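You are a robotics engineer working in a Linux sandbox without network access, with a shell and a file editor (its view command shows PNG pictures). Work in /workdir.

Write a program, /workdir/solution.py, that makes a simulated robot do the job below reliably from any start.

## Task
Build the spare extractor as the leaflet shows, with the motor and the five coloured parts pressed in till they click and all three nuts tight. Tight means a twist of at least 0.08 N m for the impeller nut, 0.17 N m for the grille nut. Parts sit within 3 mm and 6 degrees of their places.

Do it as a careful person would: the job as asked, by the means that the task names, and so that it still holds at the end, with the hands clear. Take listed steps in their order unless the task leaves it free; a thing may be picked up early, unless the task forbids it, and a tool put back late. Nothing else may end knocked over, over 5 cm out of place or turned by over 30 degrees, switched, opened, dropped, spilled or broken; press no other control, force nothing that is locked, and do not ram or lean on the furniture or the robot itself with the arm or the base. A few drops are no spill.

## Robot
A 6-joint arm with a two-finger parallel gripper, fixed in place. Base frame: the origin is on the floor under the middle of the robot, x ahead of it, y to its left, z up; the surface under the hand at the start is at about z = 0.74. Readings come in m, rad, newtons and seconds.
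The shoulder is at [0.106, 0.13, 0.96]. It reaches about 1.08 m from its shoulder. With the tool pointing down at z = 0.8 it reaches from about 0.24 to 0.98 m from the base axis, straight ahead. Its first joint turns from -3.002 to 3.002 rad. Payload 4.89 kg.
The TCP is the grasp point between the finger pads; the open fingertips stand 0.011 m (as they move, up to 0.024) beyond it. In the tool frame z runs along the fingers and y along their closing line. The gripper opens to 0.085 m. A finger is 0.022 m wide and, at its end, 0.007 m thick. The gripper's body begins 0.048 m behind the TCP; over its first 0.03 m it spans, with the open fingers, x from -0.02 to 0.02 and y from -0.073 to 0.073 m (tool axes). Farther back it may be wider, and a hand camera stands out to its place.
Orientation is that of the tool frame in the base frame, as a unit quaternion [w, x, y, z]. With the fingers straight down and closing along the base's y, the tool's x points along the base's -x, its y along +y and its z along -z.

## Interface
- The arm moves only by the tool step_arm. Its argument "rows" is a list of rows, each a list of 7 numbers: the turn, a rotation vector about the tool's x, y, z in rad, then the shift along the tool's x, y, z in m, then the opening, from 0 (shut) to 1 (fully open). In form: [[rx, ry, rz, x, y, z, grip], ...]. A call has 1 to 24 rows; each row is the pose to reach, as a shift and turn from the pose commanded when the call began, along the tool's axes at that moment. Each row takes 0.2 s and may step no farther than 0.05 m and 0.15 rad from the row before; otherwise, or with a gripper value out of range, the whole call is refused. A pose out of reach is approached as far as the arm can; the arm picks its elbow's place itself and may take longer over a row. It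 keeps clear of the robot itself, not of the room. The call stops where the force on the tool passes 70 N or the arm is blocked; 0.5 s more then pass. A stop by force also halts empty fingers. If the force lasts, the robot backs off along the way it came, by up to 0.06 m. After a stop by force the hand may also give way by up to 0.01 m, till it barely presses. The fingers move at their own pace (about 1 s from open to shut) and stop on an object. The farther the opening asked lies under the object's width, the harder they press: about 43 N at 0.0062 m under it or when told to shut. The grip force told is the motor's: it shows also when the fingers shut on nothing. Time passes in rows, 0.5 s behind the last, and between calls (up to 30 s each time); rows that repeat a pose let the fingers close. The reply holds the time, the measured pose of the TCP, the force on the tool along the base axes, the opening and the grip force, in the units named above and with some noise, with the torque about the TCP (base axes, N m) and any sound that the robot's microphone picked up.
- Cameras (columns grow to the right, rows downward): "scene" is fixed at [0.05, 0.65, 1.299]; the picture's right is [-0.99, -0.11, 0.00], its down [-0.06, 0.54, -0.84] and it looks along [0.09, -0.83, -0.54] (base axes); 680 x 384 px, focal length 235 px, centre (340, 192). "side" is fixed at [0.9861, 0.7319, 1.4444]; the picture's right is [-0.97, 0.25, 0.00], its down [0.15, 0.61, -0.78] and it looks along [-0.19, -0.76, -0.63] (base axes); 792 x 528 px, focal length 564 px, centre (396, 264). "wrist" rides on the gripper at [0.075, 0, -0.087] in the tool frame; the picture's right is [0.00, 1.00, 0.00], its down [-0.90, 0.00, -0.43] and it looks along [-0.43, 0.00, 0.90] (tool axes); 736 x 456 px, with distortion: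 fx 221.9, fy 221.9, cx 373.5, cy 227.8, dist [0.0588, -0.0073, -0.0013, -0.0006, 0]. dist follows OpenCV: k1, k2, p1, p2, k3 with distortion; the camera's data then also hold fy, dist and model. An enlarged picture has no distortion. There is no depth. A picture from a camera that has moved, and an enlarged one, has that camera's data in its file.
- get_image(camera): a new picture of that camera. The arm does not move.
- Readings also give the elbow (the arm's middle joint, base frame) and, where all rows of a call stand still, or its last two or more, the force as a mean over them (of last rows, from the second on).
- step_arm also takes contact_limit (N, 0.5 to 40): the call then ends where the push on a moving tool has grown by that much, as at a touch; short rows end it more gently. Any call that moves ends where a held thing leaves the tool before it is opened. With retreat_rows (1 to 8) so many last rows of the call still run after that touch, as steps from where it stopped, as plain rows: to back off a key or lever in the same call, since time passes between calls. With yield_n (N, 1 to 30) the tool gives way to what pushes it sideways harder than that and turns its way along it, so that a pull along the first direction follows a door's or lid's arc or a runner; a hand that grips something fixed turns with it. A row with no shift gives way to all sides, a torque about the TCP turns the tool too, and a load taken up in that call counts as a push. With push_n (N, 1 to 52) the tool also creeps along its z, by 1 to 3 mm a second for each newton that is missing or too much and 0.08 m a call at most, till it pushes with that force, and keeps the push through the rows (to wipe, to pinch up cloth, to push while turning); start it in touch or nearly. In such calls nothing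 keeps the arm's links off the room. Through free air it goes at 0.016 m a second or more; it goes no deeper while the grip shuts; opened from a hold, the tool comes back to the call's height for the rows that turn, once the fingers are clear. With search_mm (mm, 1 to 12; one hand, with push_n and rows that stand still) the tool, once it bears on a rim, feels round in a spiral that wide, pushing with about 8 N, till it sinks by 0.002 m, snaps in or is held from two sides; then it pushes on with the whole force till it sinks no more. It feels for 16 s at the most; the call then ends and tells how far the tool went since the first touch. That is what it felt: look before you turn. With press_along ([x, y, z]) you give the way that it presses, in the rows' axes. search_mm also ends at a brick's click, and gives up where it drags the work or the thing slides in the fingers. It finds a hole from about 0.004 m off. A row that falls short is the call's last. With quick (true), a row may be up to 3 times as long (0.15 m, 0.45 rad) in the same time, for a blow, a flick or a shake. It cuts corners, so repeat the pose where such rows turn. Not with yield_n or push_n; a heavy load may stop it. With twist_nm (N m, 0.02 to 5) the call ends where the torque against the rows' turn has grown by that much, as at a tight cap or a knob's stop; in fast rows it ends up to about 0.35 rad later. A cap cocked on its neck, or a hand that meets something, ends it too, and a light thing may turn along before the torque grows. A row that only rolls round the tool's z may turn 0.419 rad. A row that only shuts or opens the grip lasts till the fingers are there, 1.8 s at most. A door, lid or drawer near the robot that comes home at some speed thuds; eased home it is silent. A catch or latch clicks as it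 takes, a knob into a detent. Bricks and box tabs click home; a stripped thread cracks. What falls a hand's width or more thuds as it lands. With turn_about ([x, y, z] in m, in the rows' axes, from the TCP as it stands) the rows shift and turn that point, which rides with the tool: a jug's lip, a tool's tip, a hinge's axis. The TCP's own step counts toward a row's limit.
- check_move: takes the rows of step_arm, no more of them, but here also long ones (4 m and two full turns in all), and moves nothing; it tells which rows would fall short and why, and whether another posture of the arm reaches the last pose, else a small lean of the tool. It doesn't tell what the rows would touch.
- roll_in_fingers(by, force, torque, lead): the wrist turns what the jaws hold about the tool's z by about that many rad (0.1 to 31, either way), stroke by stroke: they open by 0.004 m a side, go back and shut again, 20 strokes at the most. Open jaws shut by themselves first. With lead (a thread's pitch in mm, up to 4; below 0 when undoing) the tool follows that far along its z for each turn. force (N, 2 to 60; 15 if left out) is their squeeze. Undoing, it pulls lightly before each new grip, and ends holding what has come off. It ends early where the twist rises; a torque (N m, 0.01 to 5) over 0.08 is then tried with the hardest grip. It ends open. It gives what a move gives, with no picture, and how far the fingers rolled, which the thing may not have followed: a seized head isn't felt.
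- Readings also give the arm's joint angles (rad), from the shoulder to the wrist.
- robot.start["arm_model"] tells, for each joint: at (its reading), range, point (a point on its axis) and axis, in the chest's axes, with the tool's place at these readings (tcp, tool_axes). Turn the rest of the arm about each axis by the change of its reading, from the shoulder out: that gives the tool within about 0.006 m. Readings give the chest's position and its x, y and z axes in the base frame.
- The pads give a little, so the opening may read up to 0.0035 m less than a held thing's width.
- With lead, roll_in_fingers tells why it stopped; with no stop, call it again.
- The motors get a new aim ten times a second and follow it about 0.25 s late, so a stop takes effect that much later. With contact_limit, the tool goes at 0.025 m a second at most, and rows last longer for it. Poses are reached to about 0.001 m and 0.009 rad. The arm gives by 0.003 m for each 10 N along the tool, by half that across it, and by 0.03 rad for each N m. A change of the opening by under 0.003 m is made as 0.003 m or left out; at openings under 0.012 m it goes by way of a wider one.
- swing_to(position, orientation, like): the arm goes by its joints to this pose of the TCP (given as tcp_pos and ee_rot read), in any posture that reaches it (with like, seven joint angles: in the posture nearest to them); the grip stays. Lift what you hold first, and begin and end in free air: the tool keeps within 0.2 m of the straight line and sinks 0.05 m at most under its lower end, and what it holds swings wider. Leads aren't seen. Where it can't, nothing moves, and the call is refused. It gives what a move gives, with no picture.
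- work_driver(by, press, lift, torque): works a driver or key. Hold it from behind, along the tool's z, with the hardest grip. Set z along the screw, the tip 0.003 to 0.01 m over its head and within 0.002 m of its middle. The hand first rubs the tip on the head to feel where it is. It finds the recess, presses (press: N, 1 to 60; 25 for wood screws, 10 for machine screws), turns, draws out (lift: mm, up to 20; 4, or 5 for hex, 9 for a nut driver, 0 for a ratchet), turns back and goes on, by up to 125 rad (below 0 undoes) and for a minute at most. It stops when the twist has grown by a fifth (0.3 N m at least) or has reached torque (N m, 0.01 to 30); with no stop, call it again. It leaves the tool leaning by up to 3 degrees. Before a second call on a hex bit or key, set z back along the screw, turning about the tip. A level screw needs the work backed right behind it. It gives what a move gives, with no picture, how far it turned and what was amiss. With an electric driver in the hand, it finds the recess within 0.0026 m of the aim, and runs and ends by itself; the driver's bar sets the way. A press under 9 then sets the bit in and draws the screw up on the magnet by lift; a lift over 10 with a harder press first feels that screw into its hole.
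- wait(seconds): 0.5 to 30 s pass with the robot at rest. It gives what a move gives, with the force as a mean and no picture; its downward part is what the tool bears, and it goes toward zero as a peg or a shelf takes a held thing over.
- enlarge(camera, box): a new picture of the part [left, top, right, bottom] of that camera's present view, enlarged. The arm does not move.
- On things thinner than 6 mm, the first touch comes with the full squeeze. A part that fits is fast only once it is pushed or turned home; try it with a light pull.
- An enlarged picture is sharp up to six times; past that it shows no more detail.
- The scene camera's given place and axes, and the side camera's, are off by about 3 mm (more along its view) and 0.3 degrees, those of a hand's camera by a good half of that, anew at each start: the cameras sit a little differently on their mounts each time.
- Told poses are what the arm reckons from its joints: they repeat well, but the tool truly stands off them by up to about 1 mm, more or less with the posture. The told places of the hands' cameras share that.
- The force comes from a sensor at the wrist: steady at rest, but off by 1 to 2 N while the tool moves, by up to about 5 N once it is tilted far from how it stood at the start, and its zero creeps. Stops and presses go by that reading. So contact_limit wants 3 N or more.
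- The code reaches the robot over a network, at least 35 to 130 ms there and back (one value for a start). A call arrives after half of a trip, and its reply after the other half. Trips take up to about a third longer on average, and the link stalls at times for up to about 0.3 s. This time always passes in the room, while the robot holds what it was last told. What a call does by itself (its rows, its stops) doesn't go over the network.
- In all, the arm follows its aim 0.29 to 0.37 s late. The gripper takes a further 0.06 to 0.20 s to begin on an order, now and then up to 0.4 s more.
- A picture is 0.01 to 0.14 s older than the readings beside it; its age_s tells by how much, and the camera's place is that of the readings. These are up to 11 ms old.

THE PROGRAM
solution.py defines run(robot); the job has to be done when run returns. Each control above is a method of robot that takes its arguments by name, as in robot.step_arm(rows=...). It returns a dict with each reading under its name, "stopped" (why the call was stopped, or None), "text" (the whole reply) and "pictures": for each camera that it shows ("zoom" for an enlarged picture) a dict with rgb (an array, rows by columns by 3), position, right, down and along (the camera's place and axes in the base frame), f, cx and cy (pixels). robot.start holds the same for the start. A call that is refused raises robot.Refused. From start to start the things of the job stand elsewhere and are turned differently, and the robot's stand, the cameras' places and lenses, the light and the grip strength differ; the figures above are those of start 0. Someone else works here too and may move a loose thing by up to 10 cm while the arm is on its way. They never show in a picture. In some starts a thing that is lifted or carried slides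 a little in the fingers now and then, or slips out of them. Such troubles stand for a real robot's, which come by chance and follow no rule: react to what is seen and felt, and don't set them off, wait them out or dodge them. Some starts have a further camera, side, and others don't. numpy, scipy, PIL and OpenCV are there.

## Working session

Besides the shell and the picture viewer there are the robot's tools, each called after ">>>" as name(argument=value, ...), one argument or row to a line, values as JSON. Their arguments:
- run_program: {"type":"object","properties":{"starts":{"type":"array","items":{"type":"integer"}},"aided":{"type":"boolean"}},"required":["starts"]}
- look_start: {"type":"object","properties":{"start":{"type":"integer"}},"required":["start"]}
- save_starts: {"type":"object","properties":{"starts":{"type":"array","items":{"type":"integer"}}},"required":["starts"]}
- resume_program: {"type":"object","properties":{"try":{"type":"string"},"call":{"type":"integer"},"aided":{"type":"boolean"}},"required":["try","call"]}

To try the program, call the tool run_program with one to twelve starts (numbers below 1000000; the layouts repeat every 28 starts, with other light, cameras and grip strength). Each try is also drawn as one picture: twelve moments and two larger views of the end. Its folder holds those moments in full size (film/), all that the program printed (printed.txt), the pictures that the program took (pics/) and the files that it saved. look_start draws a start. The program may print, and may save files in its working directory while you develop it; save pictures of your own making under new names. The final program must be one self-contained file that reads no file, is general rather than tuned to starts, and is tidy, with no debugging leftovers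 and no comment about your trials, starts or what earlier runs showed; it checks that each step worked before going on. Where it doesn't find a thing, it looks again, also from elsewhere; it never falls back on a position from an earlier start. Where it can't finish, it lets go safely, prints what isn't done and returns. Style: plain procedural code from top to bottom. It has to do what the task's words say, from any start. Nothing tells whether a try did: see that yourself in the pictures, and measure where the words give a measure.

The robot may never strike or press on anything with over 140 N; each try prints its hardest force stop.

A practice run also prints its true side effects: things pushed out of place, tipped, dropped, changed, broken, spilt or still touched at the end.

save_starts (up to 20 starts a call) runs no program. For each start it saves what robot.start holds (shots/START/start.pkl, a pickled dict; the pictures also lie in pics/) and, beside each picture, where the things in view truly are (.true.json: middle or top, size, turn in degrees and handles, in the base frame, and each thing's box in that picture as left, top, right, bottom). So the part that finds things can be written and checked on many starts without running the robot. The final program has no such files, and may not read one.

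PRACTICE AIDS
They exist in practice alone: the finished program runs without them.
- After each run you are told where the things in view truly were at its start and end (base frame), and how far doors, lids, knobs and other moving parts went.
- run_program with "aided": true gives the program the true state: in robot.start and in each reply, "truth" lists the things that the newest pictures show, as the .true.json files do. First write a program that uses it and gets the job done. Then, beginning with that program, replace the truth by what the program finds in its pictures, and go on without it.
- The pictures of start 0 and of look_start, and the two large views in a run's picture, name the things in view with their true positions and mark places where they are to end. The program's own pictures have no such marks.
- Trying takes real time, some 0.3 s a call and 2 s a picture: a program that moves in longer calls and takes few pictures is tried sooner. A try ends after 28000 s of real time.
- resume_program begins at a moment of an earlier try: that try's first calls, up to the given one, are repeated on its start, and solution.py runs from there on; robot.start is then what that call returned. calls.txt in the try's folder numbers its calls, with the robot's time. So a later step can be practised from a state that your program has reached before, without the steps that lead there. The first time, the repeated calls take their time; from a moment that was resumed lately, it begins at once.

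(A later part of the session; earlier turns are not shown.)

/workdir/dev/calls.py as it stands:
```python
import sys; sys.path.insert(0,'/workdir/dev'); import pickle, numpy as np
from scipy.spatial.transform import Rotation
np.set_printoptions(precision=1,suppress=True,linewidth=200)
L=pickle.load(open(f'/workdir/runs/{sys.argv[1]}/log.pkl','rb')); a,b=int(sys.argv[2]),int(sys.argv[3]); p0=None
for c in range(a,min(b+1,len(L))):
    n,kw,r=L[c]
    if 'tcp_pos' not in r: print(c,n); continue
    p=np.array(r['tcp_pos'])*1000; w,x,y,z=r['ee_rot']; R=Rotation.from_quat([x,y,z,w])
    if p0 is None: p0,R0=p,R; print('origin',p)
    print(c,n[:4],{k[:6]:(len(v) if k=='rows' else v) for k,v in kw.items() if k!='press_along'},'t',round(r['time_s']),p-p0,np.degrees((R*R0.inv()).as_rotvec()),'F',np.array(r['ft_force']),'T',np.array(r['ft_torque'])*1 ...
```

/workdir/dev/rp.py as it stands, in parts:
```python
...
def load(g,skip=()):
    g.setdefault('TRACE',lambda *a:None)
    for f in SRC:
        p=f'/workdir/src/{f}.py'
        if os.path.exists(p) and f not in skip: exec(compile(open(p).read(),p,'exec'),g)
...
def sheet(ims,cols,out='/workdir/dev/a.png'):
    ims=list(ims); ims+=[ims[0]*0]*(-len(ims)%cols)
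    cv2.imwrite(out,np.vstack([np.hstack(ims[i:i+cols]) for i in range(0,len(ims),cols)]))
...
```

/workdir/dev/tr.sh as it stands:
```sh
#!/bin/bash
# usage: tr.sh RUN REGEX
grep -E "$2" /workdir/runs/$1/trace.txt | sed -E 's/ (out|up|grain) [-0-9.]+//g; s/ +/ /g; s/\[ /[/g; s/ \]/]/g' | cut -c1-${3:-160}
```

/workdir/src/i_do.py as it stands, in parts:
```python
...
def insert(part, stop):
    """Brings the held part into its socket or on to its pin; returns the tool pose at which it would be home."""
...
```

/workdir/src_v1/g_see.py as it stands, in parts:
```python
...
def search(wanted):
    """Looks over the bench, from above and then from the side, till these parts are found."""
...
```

```bash
cd /workdir; dev/tr.sh 025_start3 'rub|feel|insert|roll|TROU|top|STOPPED' 130 | head -120
```

```text
19 rub motor 1.00 16.61 [-0.3 -0.2] [-3.5 0. -1.]
24 feel motor 1.51 [-0.69 -0.42] [-0.17 -0.01 -0.04] [-1.5 -0.1 -0.3]
24 insert motor 1.50 0 25.31 1.51 [-0.69 -0.42] [-1.5 -0.1 -0.3]
32 rub motor 1.00 23.54 [1.1 -0.7] [0.1 -0.6 -1.5]
33 rub motor 1.60 10.24 [0.6 -0.4] [-1.9 0.8 -2.]
34 feel motor 1.84 [0.94 0.02] [0.12 -0.22 0.01] [-1.1 0.4 0.2]
34 insert motor -1.50 0 25.34 1.84 [0.94 0.02] [-1.1 0.4 0.2]
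39 rub motor 1.00 16.73 [0.5 -0.5] [-4.1 -2.3 -0.3]
41 feel motor 1.73 [0.17 -1.13] [-0.03 0.14 0.02] [-0.8 -0.9 -0.2]
41 insert motor 0 1.50 24.93 1.73 [0.17 -1.13] [-0.8 -0.9 -0.2]
46 rub motor 1.00 17.24 [0.6 0.2] [-3.1 5.6 0.8]
49 feel motor 13.34 [0.31 0.72] [-0.21 -0.54 0.09] [-0.6 1.2 -1.9]
50 rub motor 1.00 4.24 [0.4 -0.1] [-4.9 3.5 0.7]
55 feel motor 1.84 [0.21 0.62] [-0.19 -0.43 0.09] [-1.2 0.9 -0.4]
55 insert motor 0 -1.50 25.24 1.84 [0.21 0.62] [-1.2 0.9 -0.4]
63 insert motor 0 0 1.88 1.88 [-0.56 -0.38] [-0.2 -0.1 -0.3]
71 top motor 1.24 False
101 rub inlet ring 1.00 4.81 [-1.5 -0.6] [-4.7 0.9 5.]
102 rub inlet ring 1.60 4.11 [-0.3 -1.3] [-10.6 0.3 4.]
107 feel inlet ring 2.71 [-0.15 -0.85] [0.07 0.45 0.] [-6.2 0.4 4.7]
108 rub inlet ring 1.00 2.11 [0.7 -0.3] [-8.8 0.6 4.1]
109 rub inlet ring 1.60 1.21 [0. -0.6] [-10.6 2.9 4.6]
110 rub inlet ring 2.30 1.41 [1.2 -0.9] [-15.3 2.9 6.2]
111 rub inlet ring 3.00 1.31 [3.1 -0.5] [-14.4 2.9 4.1]
116 feel inlet ring 0.91 [1.35 -0.85] [0.71 0.18 -0.11] [-5.5 1.1 1.9]
120 insert inlet ring 1.50 0 7.21 0.91 [1.05 -0.65] [-4.8 0.4 1.4]
128 rub inlet ring 1.00 0.87 [1.3 -0.8] [-0.9 0.4 1.]
129 feel inlet ring 0.57 [0.99 -0.24] [0.15 0.64 0.22] [-1.1 0.7 0.8]
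129 insert inlet ring -1.50 0 6.57 0.57 [0.99 -0.24] [-1.1 0.7 0.8]
135 rub inlet ring 1.00 3.39 [0.8 -1.1] [-1.4 -0.3 1.9]
136 rub inlet ring 1.60 1.39 [1. -1.6] [-3.6 -1. 4.]
140 feel inlet ring 2.09 [-0.09 -1.42] [-0.58 0.2 0.15] [-1. -0.2 2.5]
141 rub inlet ring 1.00 0.79 [0.8 -0.4] [-2.4 -0.1 4.9]
142 rub inlet ring 1.60 1.49 [1.1 -0.8] [-4.1 1.1 5.]
143 rub inlet ring 2.30 1.39 [1.4 -1.] [-7.1 2.3 5.1]
144 rub inlet ring 3.00 0.69 [1.6 -1.] [-9.6 4.4 6.3]
149 feel inlet ring 0.69 [1.11 -2.12] [-0.52 0.42 0.15] [-4. 0.9 0.5]
152 insert inlet ring 0 1.50 6.29 0.69 [1.01 -2.12] [-1.6 0.9 -0.7]
160 rub inlet ring 1.00 7.13 [1.1 -0.8] [-2.4 0.9 5.6]
161 rub inlet ring 1.60 0.13 [0.1 0.9] [-4.6 6.1 5.9]
165 feel inlet ring 0.13 [0.05 0.18] [-0.71 0.14 -0.22] [-0.9 1.3 0.2]
165 insert inlet ring 0 -1.50 7.23 0.13 [0.05 0.18] [-0.9 1.3 0.2]
170 rub inlet ring 1.00 0.26 [-0.1 -0.4] [-1.7 1.2 4.6]
172 feel inlet ring 0.36 [-0.15 -0.8] [-0.11 0.59 -0.38] [-0.7 0.2 0.9]
172 insert inlet ring 0 0 6.86 0.36 [-0.15 -0.8] [-0.7 0.2 0.9]
197 rub impeller 1.00 22.75 [0.2 -0.5] [-4.6 0.6 6.3]
198 rub impeller 1.60 22.75 [0.3 -0.6] [-7.7 1.7 4.5]
199 rub impeller 2.30 21.85 [1.3 -1.3] [-9.7 2.2 2.]
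200 rub impeller 3.00 18.95 [1.4 -1.4] [-13.9 3.7 5.9]
205 feel impeller 18.95 [0.62 -0.95] [0.44 0.57 0.28] [-4.3 0.7 0.3]
206 rub impeller 1.00 18.85 [0.1 -0.1] [-8.2 3.5 4.9]
207 rub impeller 1.60 18.65 [0.2 -0.1] [-14.9 5.8 5.9]
208 rub impeller 2.30 18.65 [0.1 -0.3] [-18. 8.1 4.8]
209 rub impeller 3.00 18.15 [3.3 -1.9] [-17.1 5.5 5.1]
214 feel impeller 18.25 [3.62 -2.75] [0.7 1.21 0.28] [-4.4 0.4 -0.2]
218 insert impeller 1.50 0 22.75 18.25 [3.52 -2.75] [-1.8 0.4 0.]
223 rub impeller 1.00 22.39 [0.6 -0.5] [-1.3 1.5 4.5]
225 feel impeller 22.39 [0.83 -0.63] [0.06 0.02 0.26] [-0.4 0.8 0.3]
226 rub impeller 1.00 12.99 [0.8 -0.5] [-1.6 3.2 4.4]
228 feel impeller 12.99 [1.63 -1.03] [0.06 0.02 0.26] [-0.3 0.1 0.6]
229 rub impeller 1.00 12.99 [0.3 -0.2] [-4.7 3.1 3.2]
230 rub impeller 1.60 12.89 [0.4 -0.2] [-8.3 5. 4.]
231 rub impeller 2.30 12.89 [0.6 -0.1] [-11.4 8. 5.]
232 rub impeller 3.00 12.69 [1.1 -0.4] [-17. 10. 3.6]
237 feel impeller 12.69 [2.53 -1.33] [0.12 0.24 0.15] [-4.7 3.3 1.5]
241 insert impeller -1.50 0 31.59 12.69 [2.33 -1.13] [-1.8 3.1 0.8]
248 rub impeller 1.00 31.40 [0.5 -0.9] [-1.5 0.9 4.1]
249 rub impeller 1.60 31.30 [1.2 -0.9] [-2.7 0.1 4.4]
250 rub impeller 2.30 28.50 [1.6 -1.8] [-2.5 -2.6 0.7]
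255 feel impeller 22.50 [2.34 -1.75] [-0.38 -0.46 0.28] [-1.1 0.6 0.5]
256 rub impeller 1.00 22.40 [0.4 -0.5] [-3.6 0.2 4.5]
257 rub impeller 1.60 22.40 [0.3 -1.] [-4.7 0.6 4.9]
258 rub impeller 2.30 22.40 [0.5 -0.9] [-10.8 0.9 5.2]
259 rub impeller 3.00 22.30 [0.6 -1.3] [-16.6 1.2 6.1]
264 feel impeller 22.30 [2.74 -3.05] [-0.41 -0.57 0.29] [-4.5 0.4 0.8]
268 insert impeller 0 1.50 33.40 22.30 [2.64 -3.05] [-4.6 0.6 0.7]
276 rub impeller 1.00 16.77 [-0.2 -0.3] [-1.2 3.7 5.1]
280 feel impeller 16.77 [0.87 0.38] [0.08 0.21 -0.13] [-0.9 0.1 -0.1]
281 rub impeller 1.00 16.77 [0.2 -0.1] [-4.4 3. 4.9]
282 rub impeller 1.60 16.67 [0.3 -0.1] [-8.2 5.6 5.9]
283 rub impeller 2.30 16.57 [0.6 -0.6] [-11.7 8.3 4.5]
284 rub impeller 3.00 16.37 [1.6 -0.6] [-14. 9.6 5.]
289 feel impeller 16.37 [2.37 -0.02] [0.36 0.51 0.13] [-5.2 3.1 1.3]
293 insert impeller 0 -1.50 21.67 16.37 [2.17 0.18] [-2. 2.9 0.6]
300 rub impeller 1.00 12.98 [0.2 -0.3] [-1.7 0.8 4.5]
302 feel impeller 12.98 [-0.08 -0.85] [-0.26 0.26 -0.24] [-0.4 0.3 0.9]
303 rub impeller 1.00 12.98 [0.2 -0.2] [-4.5 2.6 4.]
304 rub impeller 1.60 12.88 [0.5 -0.2] [-6.8 4.6 4.9]
305 rub impeller 2.30 12.78 [0.8 -0.2] [-13.8 4.7 4.9]
306 rub impeller 3.00 12.68 [0.7 -0.4] [-17.2 9.9 5.9]
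311 feel impeller 12.68 [0.52 -1.05] [-0.54 0.56 -0.28] [-4.8 3.2 1.8]
315 insert impeller 0 0 22.88 12.68 [0.32 -0.95] [-4.5 2.8 1.7]
339 rub impeller nut 1.00 12.94 [0.7 -0.5] [-1.6 -0.7 3.8]
340 rub impeller nut 1.60 12.64 [1.2 -0.8] [-2.5 -0.7 6.1]
341 rub impeller nut 2.30 12.54 [2.3 -1.2] [-1.9 -0.1 4.]
342 rub impeller nut 3.00 12.54 [2.2 -1.4] [-2.4 -0.4 3.7]
343 feel impeller nut 12.54 [2.25 -1.37] [-0.23 0.07 0.19] [-1.2 -0.2 0.2]
343 insert impeller nut 1.80 0 13.14 12.54 [2.25 -1.37] [-1.2 -0.2 0.2]
351 rub impeller nut 1.00 12.62 [1.4 -0.4] [-2.1 1. 6.]
352 rub impeller nut 1.60 12.42 [0.7 -1.3] [-2.3 -0.1 3.9]
353 rub impeller nut 2.30 12.42 [2.2 -1.4] [-2.4 -0.4 6.1]
354 rub impeller nut 3.00 12.42 [2.7 -1.4] [-2.7 -0.6 5.4]
356 feel impeller nut 12.42 [2.57 -0.89] [0.59 -0.3 -0.4] [-1. -0.1 0.1]
356 insert impeller nut 0 -1.80 12.82 12.42 [2.57 -0.89] [-1. -0.1 0.1]
361 rub impeller nut 1.00 12.60 [0.6 -0.9] [-2.2 0.4 4.5]
362 rub impeller nut 1.60 12.50 [1.1 -0.7] [-2.1 -0.5 4.5]
363 rub impeller nut 2.30 12.30 [2.3 -1.4] [-2.3 -0.7 4.2]
364 rub impeller nut 3.00 12.30 [2.7 -1.5] [-2.4 0. 4.6]
366 feel impeller nut 12.30 [3.1 -0.4] [-0.5 0.09 0.06] [-1.1 0.2 0.2]
366 insert impeller nut 0 0 12.80 12.30 [3.1 -0.4] [-1.1 0.2 0.2]
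367 roll impeller nut 18.33 9.97 [-1. -1.2 14.] None
369 roll impeller nut 18.33 7.64 [-0.1 -0.4 11.3] None
371 roll impeller nut 18.33 5.30 [-1.6 -2.8 11.4] None
373 STOPPED the grip shut on nothing
373 roll impeller nut 2.62 4.97 [-2.7 4.3 5.2] the grip shut on nothing
378 roll impeller nut 18.33 2.64 [-1.4 -1. 5.8] None
380 roll impeller nut 18.33 0.30 [-0.7 -3.9 7.3] None
385 STOPPED the grip shut on nothing
385 roll impeller nut 8.90 0.30 [-3.3 -0.6 2.3] the grip shut on nothing
390 roll impeller nut 18.33 0.30 [-1.8 -0.1 0.7] None
```

```bash
cd /workdir && cat > dev/where.py <<'E'
"""usage: where.py RUN NAME a b -> true place of a part (housing-free, mm) at each picture where it changed"""
import sys,pickle,numpy as np
L=pickle.load(open(f'/workdir/runs/{sys.argv[1]}/log.pkl','rb')); last=None
for c,(n,kw,r) in enumerate(L):
    if int(sys.argv[3])<=c<=int(sys.argv[4]) and r.get('pictures'):
        v=[(t['centre'],t['tilt'],round(t['yaw'])) for t in r.get('truth',[]) if t['name']==sys.argv[2]]
        if v and v!=last: print(c,*v); last=v
E
python dev/where.py 025_start3 'fan impeller' 180 420; python dev/where.py 025_start3 'inlet ring' 90 200;  python dev/where.py 025_start3 'impeller nut' 330 430; dev/tr.sh 025_start3 'roll|TROU' 100 | tail -12 | head -7; python dev/calls.py 025_start3 300 303 | cut -c1-170
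```

```text
182 ([0.526, -0.311, 0.752], 0, 42)
189 ([0.728, -0.232, 0.888], 0, 62)
192 ([0.729, -0.232, 0.865], 1, 62)
220 ([0.73, -0.233, 0.857], 7, 51)
243 ([0.729, -0.234, 0.858], 3, 50)
270 ([0.731, -0.233, 0.857], 2, 50)
295 ([0.73, -0.234, 0.857], 4, 50)
321 ([0.729, -0.233, 0.831], 1, 50)
404 ([0.728, -0.235, 0.819], 1, -88)
93 ([0.727, -0.233, 0.854], 1, 136)
96 ([0.728, -0.233, 0.832], 0, 139)
122 ([0.731, -0.235, 0.823], 1, 140)
131 ([0.728, -0.233, 0.823], 1, 140)
154 ([0.729, -0.234, 0.824], 1, 139)
167 ([0.729, -0.235, 0.824], 1, 139)
176 ([0.728, -0.234, 0.813], 0, 139)
333 ([0.729, -0.234, 0.883], 1, -97)
336 ([0.728, -0.234, 0.858], 1, -97)
345 ([0.733, -0.234, 0.85], 1, -99)
358 ([0.731, -0.236, 0.85], 1, -99)
404 ([0.728, -0.233, 0.838], 0, -13)
373 roll impeller nut 2.62 4.97 [-2.7 4.3 5.2] the grip shut on nothing
378 roll impeller nut 18.33 2.64 [-1.4 -1. 5.8] None
380 roll impeller nut 18.33 0.30 [-0.7 -3.9 7.3] None
385 roll impeller nut 8.90 0.30 [-3.3 -0.6 2.3] the grip shut on nothing
390 roll impeller nut 18.33 0.30 [-1.8 -0.1 0.7] None
395 roll impeller nut 15.18 0.30 [-1.7 -0.3 -1.2] None
399 TROUBLE the impeller nut did not get tight
origin [ 727.6 -234.8  856.7]
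300 step {'rows': 12, 'push_n': 5} t 1344 [0. 0. 0.] [0. 0. 0.] F [-1.7  0.8  4.5] T [-4. -8.  1.] w 34.8 
301 step {'rows': 3} t 1346 [0. 0. 0.] [-0.1  0.  -0.1] F [-0.7  0.4  3.1] T [-7. -8.  1.] w 34.8 
302 step {'rows': 16, 'contac': 6} t 1347 [0.  0.1 0. ] [-0.1  0.  -0.1] F [-0.4  0.3  0.9] T [ -9. -11.   1.] w 34.8  the force on the tool 
303 step {'rows': 12, 'push_n': 5} t 1350 [ 0.2 -0.1  0. ] [0.2 0.2 0. ] F [-4.5  2.6  4. ] T [ 1. -1.  0.] w 34.8 
```

```bash
cd /workdir && for r in 020_start10 020_start5 021_start10 021_start5 024_start0 024_start1 024_start2 024_start3; do echo "== $r"; grep -E "insert (pilot|capac|term|hum|timer)|top (pilot|capac|term|hum|timer)|HEARD|push" runs/$r/trace.txt | python -c "
import sys,re
out=[];cur=''
for l in sys.stdin:
    w=l.split()
    if w[1]=='push': cur+=' p'+w[2]
    elif w[1]=='HEARD': cur+=' SNAP'
    elif w[1]=='insert':
        m=re.findall(r'-?\d+\.\d\d',l); pre=cur.rfind(' p18'); 
        print(cur[:pre] if pre>=0 else cur, end='\n'); cur=''; print(w[2][:5],m[0],m[1],end='')
    elif w[1]=='top': cur+=' top '+w[-2]+' '+w[-1][0]
print(cur[:30])
"; done 2>&1 | cut -c1-90; dev/tr.sh 024_start3 'insert (inlet|grille|imp|first|second|motor)|top (motor|imp|first|sec)|roll' 90
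```

```text
== 020_start10

termi 8.05 4.85 top 4.61 F p20 SNAP p30
humid 8.25 5.15 top 4.20 F p20 SNAP p30
timer 7.89 5.39 top 5.52 F p20 p30 SNAP p40
== 020_start5

termi 8.56 3.46 top 3.98 F SNAP p20
humid 6.98 4.18 top 4.30 F p20 SNAP p30
timer 8.25 5.45 top 4.62 F p20 SNAP p30 SNAP
pilot 7.63 0.13 top -0.37 T
== 021_start10

termi 7.72 4.82 top 4.91 F p20 SNAP p30
humid 8.00 4.50 top 4.19 F p20 SNAP p30
timer 8.36 6.56 top 5.51 F p20 p30 SNAP p40 SNAP
pilot 7.06 -0.54 top -0.19 T
capac 7.58 4.18 top 4.21 F p20 SNAP p30 p18 p
== 021_start5

termi 8.48 3.98 top 3.97 F SNAP p20
humid 6.86 3.86 top 4.10 F p20 SNAP p30
timer 8.87 4.87 top 4.52 F p20 SNAP p30 SNAP
pilot 7.93 -0.07 top -0.08 T
capac 7.12 4.62 top 4.80 F p20 SNAP p30 p18 p
== 024_start0

termi 8.16 5.66 top 4.90 F p20 SNAP p30
humid 7.88 5.58 top 5.19 F p20 SNAP p30
timer 6.87 3.67 top 3.61 F SNAP p20 SNAP
pilot 7.72 0.22 top 0.08 T
capac 7.79 4.09 top 4.29 F SNAP p20
== 024_start1

termi 7.45 4.55 top 4.51 F p20 SNAP p30
humid 6.96 4.46 top 5.31 F p20 p30 SNAP p40
timer 8.30 6.20 top 8.02 F p20 p30 SNAP p40 SNAP
pilot 1.17 -0.13 top 0.07 T SNAP
capac 4.26 -1.24 top 1.12 T p20 SNAP p30 p8 p8
== 024_start2

termi 8.55 6.55 top 6.11 F p20 p30 SNAP p40
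humid 8.71 6.01 top 6.39 F p20 p30 SNAP p40
timer 7.27 4.17 top 4.11 F SNAP p20
pilot 7.03 0.73 top 1.12 F p20 SNAP p30
capac 7.14 3.94 top 1.21 T p8
== 024_start3

termi 6.37 3.57 top 3.41 F SNAP p20
humid 8.34 5.74 top 5.20 F p20 p30 p40 SNAP p52
timer 6.71 3.51 top 3.42 F SNAP p20 SNAP
pilot 1.22 0.12 top -0.30 T
capac 4.83 -0.37 top 2.01 F SNAP p20 p8 p20 SN
528 insert motor 0 0 24.45 1.75 [-1.34 -0.37] [-0.2 0.1 -2.1]
533 top motor 1.21 False
565 insert inlet ring 0 0 0.08 0.08 [0.4 -1.05] [-0.1 0.6 0.]
597 insert impeller 0 0 22.40 10.40 [0.15 -0.38] [-0.8 0.9 0.]
604 insert impeller 0 0 20.72 -0.98 [0.47 0.16] [-0.8 0.3 0.9]
627 insert impeller nut 0 0 5.40 5.40 [-0.65 0.25] [-0.6 0.4 0.5]
628 roll impeller nut 18.33 3.07 [1.1 -0.2 3.1] None
630 roll impeller nut 18.33 0.73 [0.6 -0.5 1.3] None
635 roll impeller nut 0.70 0.64 [0.6 -0.3 0.7] the twist at the wrist rose to the torque a
639 roll impeller nut 0.02 0.64 [-0.2 0.3 0.1] the twist at the wrist rose to the torque a
645 top impeller nut 0.00
669 insert grille 0 0 0.20 0.20 [-0.14 0.24] [-0.6 0.3 -0.2]
690 insert first grille nut 0 0 5.51 5.51 [-0.22 0.14] [-2.4 0.8 0.6]
691 roll first grille nut 18.50 3.16 [-0.4 -0.1 3.61] None
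695 roll first grille nut 18.33 0.82 [-0.5 -0.2 0.11] None
697 roll first grille nut 0.70 0.73 [0.1 -0.2 0.41] the twist at the wrist rose to the tor
699 roll first grille nut 0.02 0.73 [0.2 -0.2 0.41] the twist at the wrist rose to the tor
708 top first grille nut -0.26
732 insert second grille nut 0 0 5.52 5.52 [0.09 -0.52] [-1.5 0.5 0.2]
733 roll second grille nut 18.33 3.19 [0.4 0.1 4.02] None
738 roll second grille nut 18.33 0.85 [0.3 -0.3 1.62] None
743 roll second grille nut 1.43 0.67 [0.1 0. 0.92] the twist at the wrist rose to the torq
745 roll second grille nut 0.02 0.67 [0.5 -0.3 0.82] the twist at the wrist rose to the to
754 top second grille nut -0.16
```

```bash
cd /workdir && cat > dev/tilts.py <<'E'
"""last true tilt and height of each part, per run"""
import sys,pickle,numpy as np
N=['terminal block','humidity sensor','timer module','pilot lamp','motor capacitor','fan motor','inlet ring','fan impeller','impeller nut','fan grille','grille nut']
for run in sys.argv[1:]:
    L=pickle.load(open(f'/workdir/runs/{run}/log.pkl','rb')); last={}
    for n,kw,r in L:
        if r.get('pictures'):
            for t in r.get('truth',[]): last[t['name']]=t
    print(run,' '.join(f"{n.split()[-1][:4]}:{last[n]['tilt']}" for n in N if n in last and last[n]['centre'][2]>0.79))
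E
python dev/tilts.py 021_start10 021_start5 024_start{0,1,2,3}; python dev/where.py 024_start1 'motor capacitor' 400 480;  python dev/where.py 024_start1 'humidity sensor' 160 280; python dev/where.py 024_start3 'motor capacitor' 424 480; dev/tr.sh 024_start1 '(move|firm|loose) (capac|pilot|humid)' 140 | sed 's/q .*err//' | grep -A5 "(.*)"; python dev/calls.py 024_start1 419 429 | cut -c1-150; python dev/calls.py 024_start3 216 222 | cut -c1-150
```

```text
021_start10 bloc:1 sens:1 modu:1 lamp:0 capa:0 moto:0 ring:0 impe:1
021_start5 bloc:1 sens:0 modu:1 lamp:0 capa:0 moto:0 ring:0 impe:0
024_start0 bloc:0 sens:1 modu:0 lamp:0 capa:0 moto:0
024_start1 bloc:0 sens:4 modu:0 lamp:0 capa:5 moto:0 ring:0 impe:0 nut:0 gril:0 nut:0
024_start2 bloc:0 sens:0 modu:1 lamp:0 capa:2 moto:0
024_start3 bloc:0 sens:1 modu:1 lamp:0 capa:1 moto:0 ring:0 impe:0 nut:0 gril:0 nut:0
403 ([0.679, -0.1, 0.753], 0, 98)
415 ([0.799, -0.329, 0.858], 0, 78)
418 ([0.798, -0.329, 0.835], 6, 78)
440 ([0.798, -0.329, 0.813], 5, 78)
163 ([0.479, -0.52, 0.753], 0, 78)
172 ([0.702, -0.232, 0.858], 1, 45)
175 ([0.702, -0.231, 0.834], 1, 45)
197 ([0.702, -0.232, 0.813], 4, 45)
426 ([0.741, 0.02, 0.753], 0, 129)
439 ([0.729, -0.331, 0.857], 1, 109)
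442 ([0.726, -0.329, 0.835], 6, 108)
461 ([0.728, -0.329, 0.812], 1, 108)
158 move humidity sensor 1.40 -1.00 18.00 32.00 (68, -70, 0) [0. 0. 32.] [0. 0. 32.]
172 firm humidity sensor  [-0.86 0.08 0.48] [-0.12 0.36 -0.04] [0.05 0.31 0.18] 88
172 loose humidity sensor  [-1.22 0.14 0.07] [0.1 0.65 -0.45] [0.11 1.01 -0.62] 54
176 firm humidity sensor  [-1.26 0.09 0.84] [-0.17 -0.01 -0.04] [0.05 0.25 -0.56] 58
176 loose humidity sensor  [-1.57 -0.34 0.1] [0.34 -0.09 -0.78] [0.04 -0.39 -0.43] 38
291 move pilot lamp 1.40 -1.00 13.60 27.60 None [0. 0. 32.] [0. 0. 32.]
--
329 move pilot lamp 1.40 -1.00 13.60 27.60 (0, -75, 0) [0. 0. 32.] [0. 0. 32.]
343 firm pilot lamp  [-1.33 0.25 -0.2] [-0.12 0.35 0.01] [-0.04 -0.06 -0.02] 88
343 loose pilot lamp  [-3.25 0.89 2.61] [-2.11 0.73 2.81] [0.03 3.52 -0.05] 66
347 firm pilot lamp  [-1.31 -0.12 0.69] [-0.13 0.14 -0.01] [-0.01 0.16 -0.01] 60
347 loose pilot lamp  [-2.81 0.52 2.9] [-1.76 0.31 2.19] [0.07 3.38 -0.05] 56
362 move capacitor 1.40 -1.00 27 41 None [0. 0. 32.] [0. 0. 32.]
--
404 move capacitor 1.40 -1.00 19.60 33.60 (68, 68, 0) [0. 0. 32.] [0. 0. 32.]
415 firm capacitor  [-1.93 0.14 1.05] [-0.03 0.4 -0.02] [-0.03 0.31 -0.05] 137
415 loose capacitor  [-3.11 0.59 2.52] [-1.25 0.72 1.44] [0.02 5.4 -0.05] 57
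419 firm capacitor  [-2.76 0.49 1.63] [-0.19 -0.27 -0.03] [0.04 0.1 0.04] 84
419 loose capacitor  [-2.33 0.28 1.06] [0.22 -0.35 -0.64] [0.05 -0.59 -0.02] 63
419 enlarge
origin [ 797.  -328.   849.3]
420 step {'rows': 3} t 676 [0. 0. 0.] [0. 0. 0.] F [ 0.7 -0.7  0.8] T [11. 14.  4.] w 19.6 
421 step {'rows': 3} t 677 [1.  0.4 1.1] [0. 0. 0.] F [ 0.6 -0.3  0. ] T [ 4. 13.  3.] w 19.6 
422 step {'rows': 3} t 678 [0.4 0.4 0.2] [0. 0. 0.] F [ 0.9 -0.2  0.3] T [ 2. 15.  3.] w 19.6 
423 step {'rows': 16, 'contac': 4} t 681 [ 0.6  0.5 -7.8] [0. 0. 0.] F [ 1.2 -0.7  0. ] T [ 5. 11.  2.] w 19.6 : the force on the tool
424 step {'rows': 6, 'push_n': 18} t 683 [  0.9  -0.1 -13.3] [-0.  -0.1  0.1] F [-3.1  1.4 16.3] T [24. 26.  3.] w 19.6 
425 step {'rows': 3} t 684 [  0.9  -0.1 -13.4] [-0.2 -0.3  0.1] F [ 2.7 -2.1  8.6] T [16. 20.  5.] w 19.6 
426 step {'rows': 3} t 685 [  1.   -0.1 -13.4] [-0.  -0.1  0.1] F [-0.4  0.   5.2] T [14. 19.  4.] w 19.6 
427 step {'rows': 3} t 686 [  1.   -0.1 -13.4] [-0.1 -0.1  0.1] F [ 0.8 -2.6  3.6] T [14. 20.  5.] w 19.6 
428 step {'rows': 3} t 688 [  0.9  -0.1 -13.4] [-0.  -0.1  0.1] F [ 3.6 -0.6  2. ] T [10. 14.  3.] w 19.6 
429 step {'rows': 3} t 689 [  0.9  -0.1 -13.4] [-0.  -0.1  0.1] F [ 3.7 -0.8  2.1] T [13. 14.  4.] w 19.6 
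origin [ 629.9 -232.7  862.6]
216 step {'rows': 4} t 364 [0. 0. 0.] [0. 0. 0.] F [ 0.1 -0.1  0.5] T [2. 1. 0.] w 0.0 
217 step {'rows': 16, 'contac': 4} t 366 [ 0.3  0.  -7.7] [0. 0. 0.] F [-0.7  0.4  1.3] T [-1. -7. -1.] w 0.0  the force on the tool 
218 step {'rows': 6, 'push_n': 20} t 368 [ 1.4 -0.8 -8. ] [-0.4 -0.5 -0.4] F [-1.8  0.9 20. ] T [5. 4. 0.] w 0.0 
219 step {'rows': 6, 'push_n': 30} t 370 [ 1.9 -1.5 -8.9] [-0.4 -0.5 -0.4] F [-3.4  1.8 30.3] T [12.  9.  0.] w 0.0 
220 step {'rows': 6, 'push_n': 40} t 372 [ 2.2 -1.9 -9.4] [-0.6 -0.7 -0.3] F [-5.5  1.3 41.1] T [13. 19. 13.] w 0.0 
221 step {'rows': 6, 'push_n': 52} t 373 [  1.8  -1.3 -13.1] [-0.3 -0.2 -0.3] F [-0.6 -0.1  0.7] T [ 0. -1.  0.] w 0.0  the force on the tool 
222 step {'rows': 5} t 374 [ 0.  -0.3 22. ] [-0.3 -0.5 -0.3] F [-0.1  0.2 -0.3] T [-2. -1.  0.] w 0.0 
```

```bash
cd /workdir && cat > dev/inhand.py <<'E'
import sys; sys.path.insert(0,'/workdir/dev'); from why import *
import re
TN=['terminal block','humidity sensor','timer module','pilot lamp','motor capacitor','fan motor','inlet ring','fan impeller','impeller nut','fan grille','grille nut','grille nut']
def cases(run):
    """first in-hand picture after each grip: (call, part index, state name)"""
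    st=pickle.load(open(f'/workdir/runs/{run}/states.pkl','rb')); order=sorted(st,key=lambda k:st[k][0]); out=[]; fresh=False
    for l in open(f'/workdir/runs/{run}/trace.txt'):
        w=l.split()
        if w[1]=='grip': fresh=True
        if w[1]=='firm' and fresh:
            fresh=False; c=int(w[0]); out.append((c,[k for k in order if st[k][0]<c][-1],l))
    return out
if __name__=='__main__':
    ims=[]
    for run,c in (('024_start1',415),('024_start3',439),('024_start6',106),('024_start1',343)):
        L=rp.log(run); im=cv2.imread(list(L[c][2]['pictures'].values())[0]['file']); h,w=im.shape[:2]; ims.append(cv2.resize(im[:,(w-h)//2:(w+h)//2],(400,400)))
        for n,k,m,j in pickle.load(open(f'/workdir/runs/{run}/crops.pkl','rb')):
            if n==c: ims.append(cv2.resize(cv2.imdecode(j,1),(400,400)))
    rp.sheet([ims[i+3*j] for i in range(3) for j in range(4)],4)
E
python dev/inhand.py
```

```text
(no output)
```

View /workdir/dev/a.png

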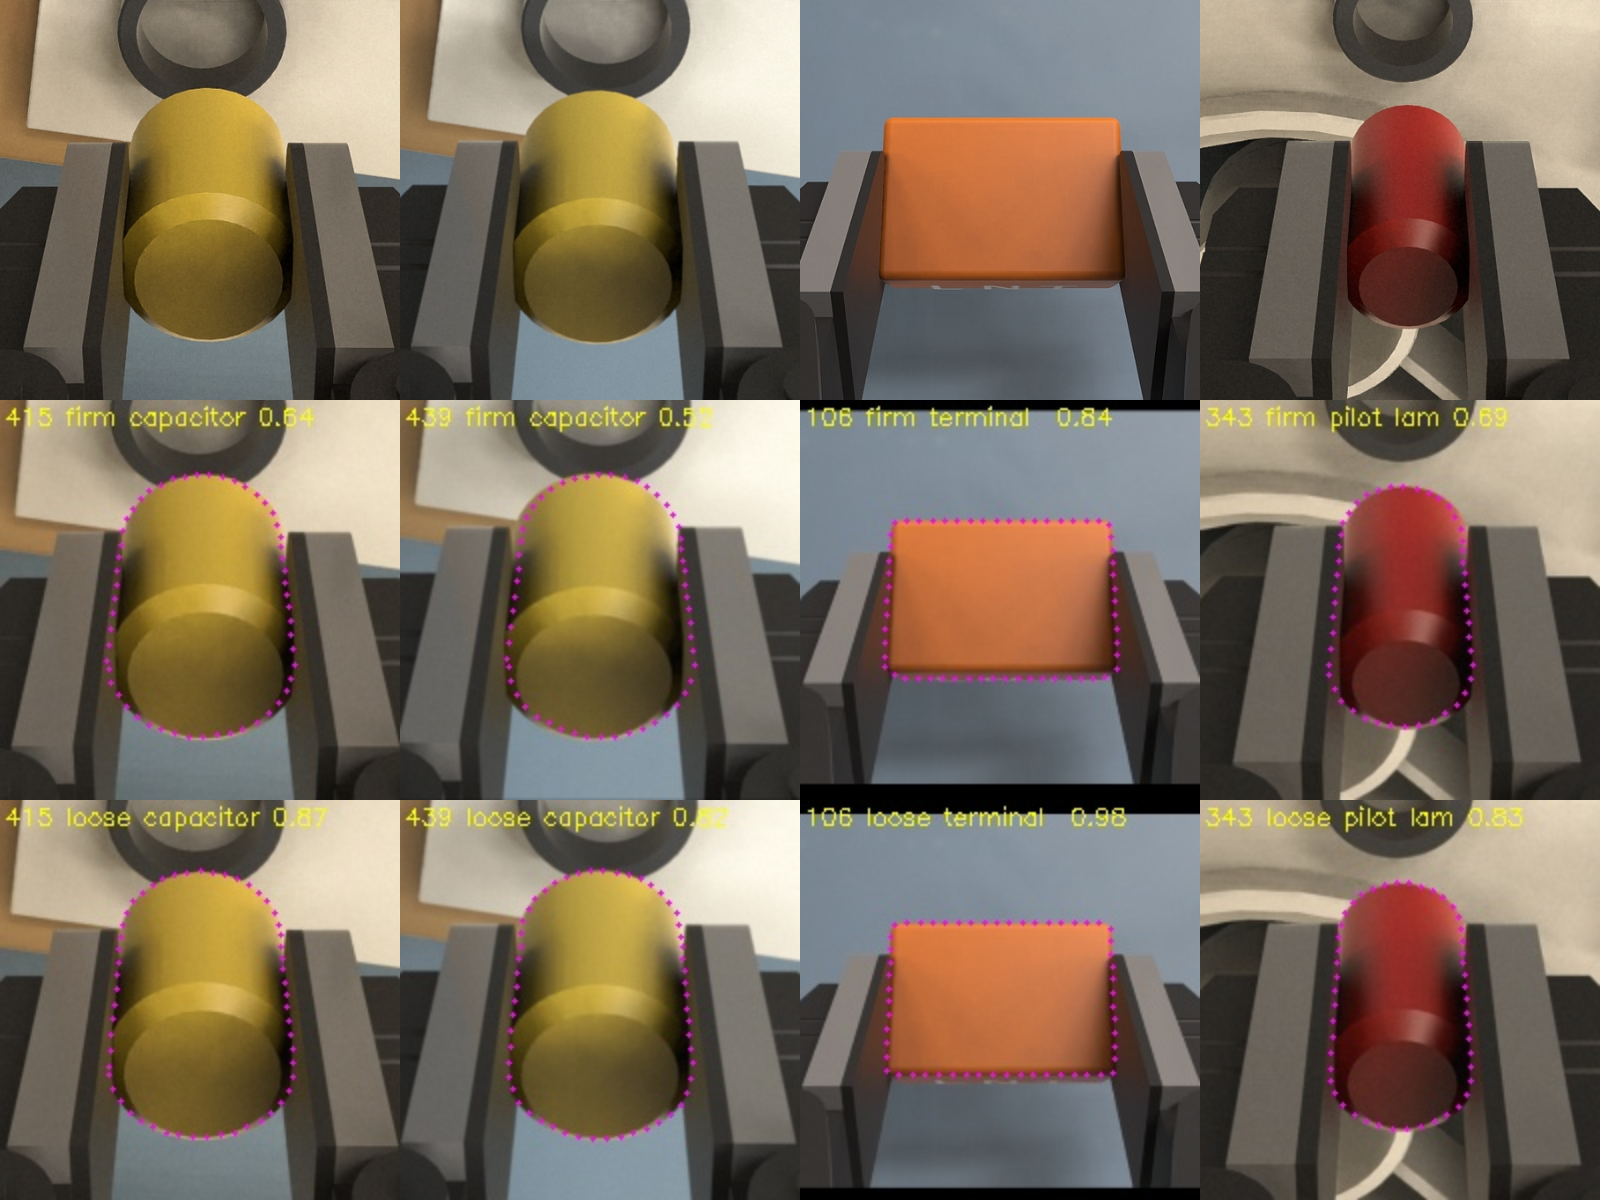

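```bash
cd /workdir && cat > dev/slides.py <<'E'
import sys; sys.path.insert(0,'/workdir/dev'); from inhand import *
"""true middle in the tool frame at the grip's hover picture vs first in-hand picture"""
rows=[]
for run in sys.argv[1:]:
    L=pickle.load(open(f'/workdir/runs/{run}/log.pkl','rb')); T=open(f'/workdir/runs/{run}/trace.txt').read().split('\n')
    for i,l in enumerate(T):
        w=l.split()
        if len(w)>1 and w[1]=='firm':
            def parse(l):
                v=[np.array(x.split(),float) for x in re.findall(r'\[([^\]]*)\]',l)]; return v,int(l.split()[-1]),float(re.search(r'up (-?[\d.]+)',l).group(1))
            try: (e,d,r),m,up=parse(l); (e2,d2,r2),m2,_=parse(T[i+1])
            except ValueError: continue
            name=l.split('firm ')[1].split(' q ')[0]
            rows.append((run[4:],int(w[0]),name,e,d,r,m,e2,d2,r2,m2,up))
n=len(rows); print(n,'in-hand looks')
for row in rows:
    run,c,name,e,d,r,m,e2,d2,r2,m2,up=row
    chosen=m2<0.6*m-15
    if chosen or np.linalg.norm(e)>2.6: print(run,c,name[:9],'up',up,'firm err',e.round(1),m,'| loose err',e2.round(1),'d',d2.round(1),'tilt',r2[1].round(1),m2,'*'*chosen)
E
python dev/slides.py 021_start10 021_start5 024_start{0,1,2,3,4} | grep -v "start1 .*grille" | cut -c1-150
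```

```text
223 in-hand looks
start10 97 terminal  up 0.89 firm err [ 0.1 -0.2 -0.4] 65 | loose err [-0.   0.2  0. ] d [0.2 0.2 0.6] tilt 4.5 14 *
start10 173 humidity  up 0.88 firm err [ 0.  -1.7 -0.1] 56 | loose err [ 0.1 -0.1  1. ] d [0.5 0.3 1.9] tilt 7.9 18 *
start10 249 timer up 0.8 firm err [ 0.1 -1.   0.4] 104 | loose err [-0.1  0.1  1.2] d [1.2 0.3 1.4] tilt 4.2 11 *
start5 93 terminal  up 0.86 firm err [ 0.2 -0.6 -0.4] 71 | loose err [0.8 0.4 0.2] d [ 0.5 -0.3  1.4] tilt 4.6 17 *
start5 279 timer up 0.73 firm err [-0.  -0.6 -0.2] 119 | loose err [0.6 1.  0.9] d [ 0.5 -0.2  2.1] tilt 5.6 13 *
start0 62 terminal  up 0.82 firm err [-0.1 -1.   0.4] 87 | loose err [0.7 0.4 1.2] d [0.9 0.4 1.8] tilt 6.1 17 *
start0 128 humidity  up 0.88 firm err [-0.  -0.7  0.9] 49 | loose err [-0.1 -0.7  1. ] d [ 0.2 -0.   0. ] tilt 1.0 7 *
start0 196 timer up 0.85 firm err [-0.3 -0.3  0.7] 85 | loose err [-0.3  0.3  1.3] d [1.  0.  0.9] tilt 4.6 14 *
start1 86 terminal  up 0.75 firm err [-0.4 -1.8 -0. ] 122 | loose err [-0.2  0.7  1.1] d [1.5 0.5 2.7] tilt 6.4 15 *
start1 147 humidity  up 0.69 firm err [-1.3 -0.4 -0.1] 111 | loose err [-2.  -0.6  0.3] d [-0.8  0.5  0.8] tilt 3.8 23 *
start1 241 timer up 0.86 firm err [-0.3  0.3 -0.6] 78 | loose err [-1.1  0.2  0.1] d [0.2 0.2 1. ] tilt 4.4 20 *
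start1 415 capacitor up 0.64 firm err [-1.9  0.1  1. ] 137 | loose err [-3.1  0.6  2.5] d [-1.2  0.7  1.4] tilt 5.4 57 *
start1 419 capacitor up 0.82 firm err [-2.8  0.5  1.6] 84 | loose err [-2.3  0.3  1.1] d [ 0.2 -0.4 -0.6] tilt -0.6 63 
start1 480 motor up 0.54 firm err [-0.6 -2.8 -0.1] 260 | loose err [-1.3 -5.9 -1.4] d [ 1.9  0.5 -3.2] tilt -5.1 430 
start1 1288 first gri up 0.78 firm err [-1.4  0.1 -0.2] 102 | loose err [-1.4 -0.2 -0.4] d [ 0.5  0.8 -0.2] tilt 0.1 28 *
start1 1356 second gr up 0.76 firm err [-1.1 -0.8 -1.2] 96 | loose err [-1.4 -0.8 -1. ] d [0.1 0.8 0.2] tilt -0.5 32 *
start2 107 terminal  up 0.83 firm err [-0.5 -1.   0.4] 53 | loose err [-0.1 -0.6 -0.8] d [ 0.3  0.2 -1.3] tilt -0.4 13 *
start3 71 terminal  up 0.68 firm err [1.  0.4 0. ] 128 | loose err [ 1.4  0.4 -0.2] d [-0.8 -0.9 -0.3] tilt -0.6 45 *
start3 94 terminal  up 0.83 firm err [ 0.8 -0.2 -0.3] 90 | loose err [1.2 0.2 0.2] d [ 0.3 -0.3  0.7] tilt 4.3 19 *
start3 161 humidity  up 0.44 firm err [ 1.1  0.9 -4.3] 206 | loose err [-0.3  1.1  0.7] d [-1.2 -0.6  4.6] tilt 1.8 63 *
start3 236 timer up 0.73 firm err [ 1.1  0.7 -0.7] 125 | loose err [1.2 1.2 0.2] d [-0.4 -0.7  1. ] tilt -0.8 50 *
start3 396 capacitor up 0.61 firm err [0.9 1.8 0.6] 157 | loose err [1.4 1.7 0.2] d [-0.3 -0.9 -0.5] tilt -2.8 67 *
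start3 439 capacitor up 0.52 firm err [1.3 0.6 0.3] 179 | loose err [0.5 2.  2.1] d [-2.  -0.9  1.7] tilt 6.3 80 *
start3 443 capacitor up 0.86 firm err [-0.4  2.3  1.8] 63 | loose err [0.1 2.  1.2] d [ 0.5  0.  -0.8] tilt -0.4 55 
start3 580 impeller up 0.54 firm err [1.3 1.8 0.7] 126 | loose err [1.2 2.4 1.2] d [-0.3 -0.9  0.5] tilt -0.3 38 *
start3 584 impeller up 0.93 firm err [1.4 3.4 1.2] 33 | loose err [1.7 3.3 0.8] d [ 0.6 -0.  -0.4] tilt 0.4 32 
start3 599 impeller up 0.91 firm err [1.2 3.  0.5] 37 | loose err [1.3 2.9 0.3] d [ 0.4  0.1 -0.2] tilt -0.3 35 
start3 685 first gri up 0.77 firm err [ 0.5  1.5 -0.2] 103 | loose err [ 1.   1.6 -0.8] d [ 0.2 -0.9 -0.6] tilt 0.3 18 *
start3 725 second gr up 0.8 firm err [1.4 1.  0.3] 86 | loose err [ 1.9  0.8 -0.4] d [ 0.2 -0.8 -0.7] tilt -0.5 28 *
```

```bash
cd /workdir; ls; ls src dev; wc -l src/*.py; cat b.sh
```

```text
__pycache__
b.sh
build.sh
dev
pics
runs
shots
solution.py
src
src_v1
start0
dev:
P0.pkl
a.png
b.png
calls.py
crops.py
ed.py
exp1.py
fit0.py
housings.pkl
inhand.py
lay.py
lib0.py
m_scene_0.png
m_scene_18.png
m_scene_27.png
m_scene_9.png
m_side_0.png
m_side_18.png
m_side_27.png
m_side_9.png
m_wrist_0.png
m_wrist_18.png
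m_wrist_27.png
m_wrist_9.png
mkresume.py
mont.py
overlay.py
plan_test.py
rp.py
show.sh
slides.py
t.py
tile.py
tilts.py
tr.sh
truth.py
where.py
why.py

src:
a_base.py
b_pictures.py
c_space.py
d_housing.py
debug.py
e_bench.py
f_parts.py
g_see.py
h_plan.py
i_do.py
j_run.py
x_collect.py
y_resume.py
z_exp.py
   185 src/a_base.py
   165 src/b_pictures.py
   231 src/c_space.py
   144 src/d_housing.py
    52 src/debug.py
    91 src/e_bench.py
   116 src/f_parts.py
   259 src/g_see.py
   174 src/h_plan.py
   263 src/i_do.py
    80 src/j_run.py
    22 src/x_collect.py
    15 src/y_resume.py
    26 src/z_exp.py
  1823 total
#!/bin/bash
cd /workdir; ./build.sh a_base.py b_pictures.py c_space.py d_housing.py e_bench.py f_parts.py g_see.py h_plan.py i_do.py j_run.py debug.py
```

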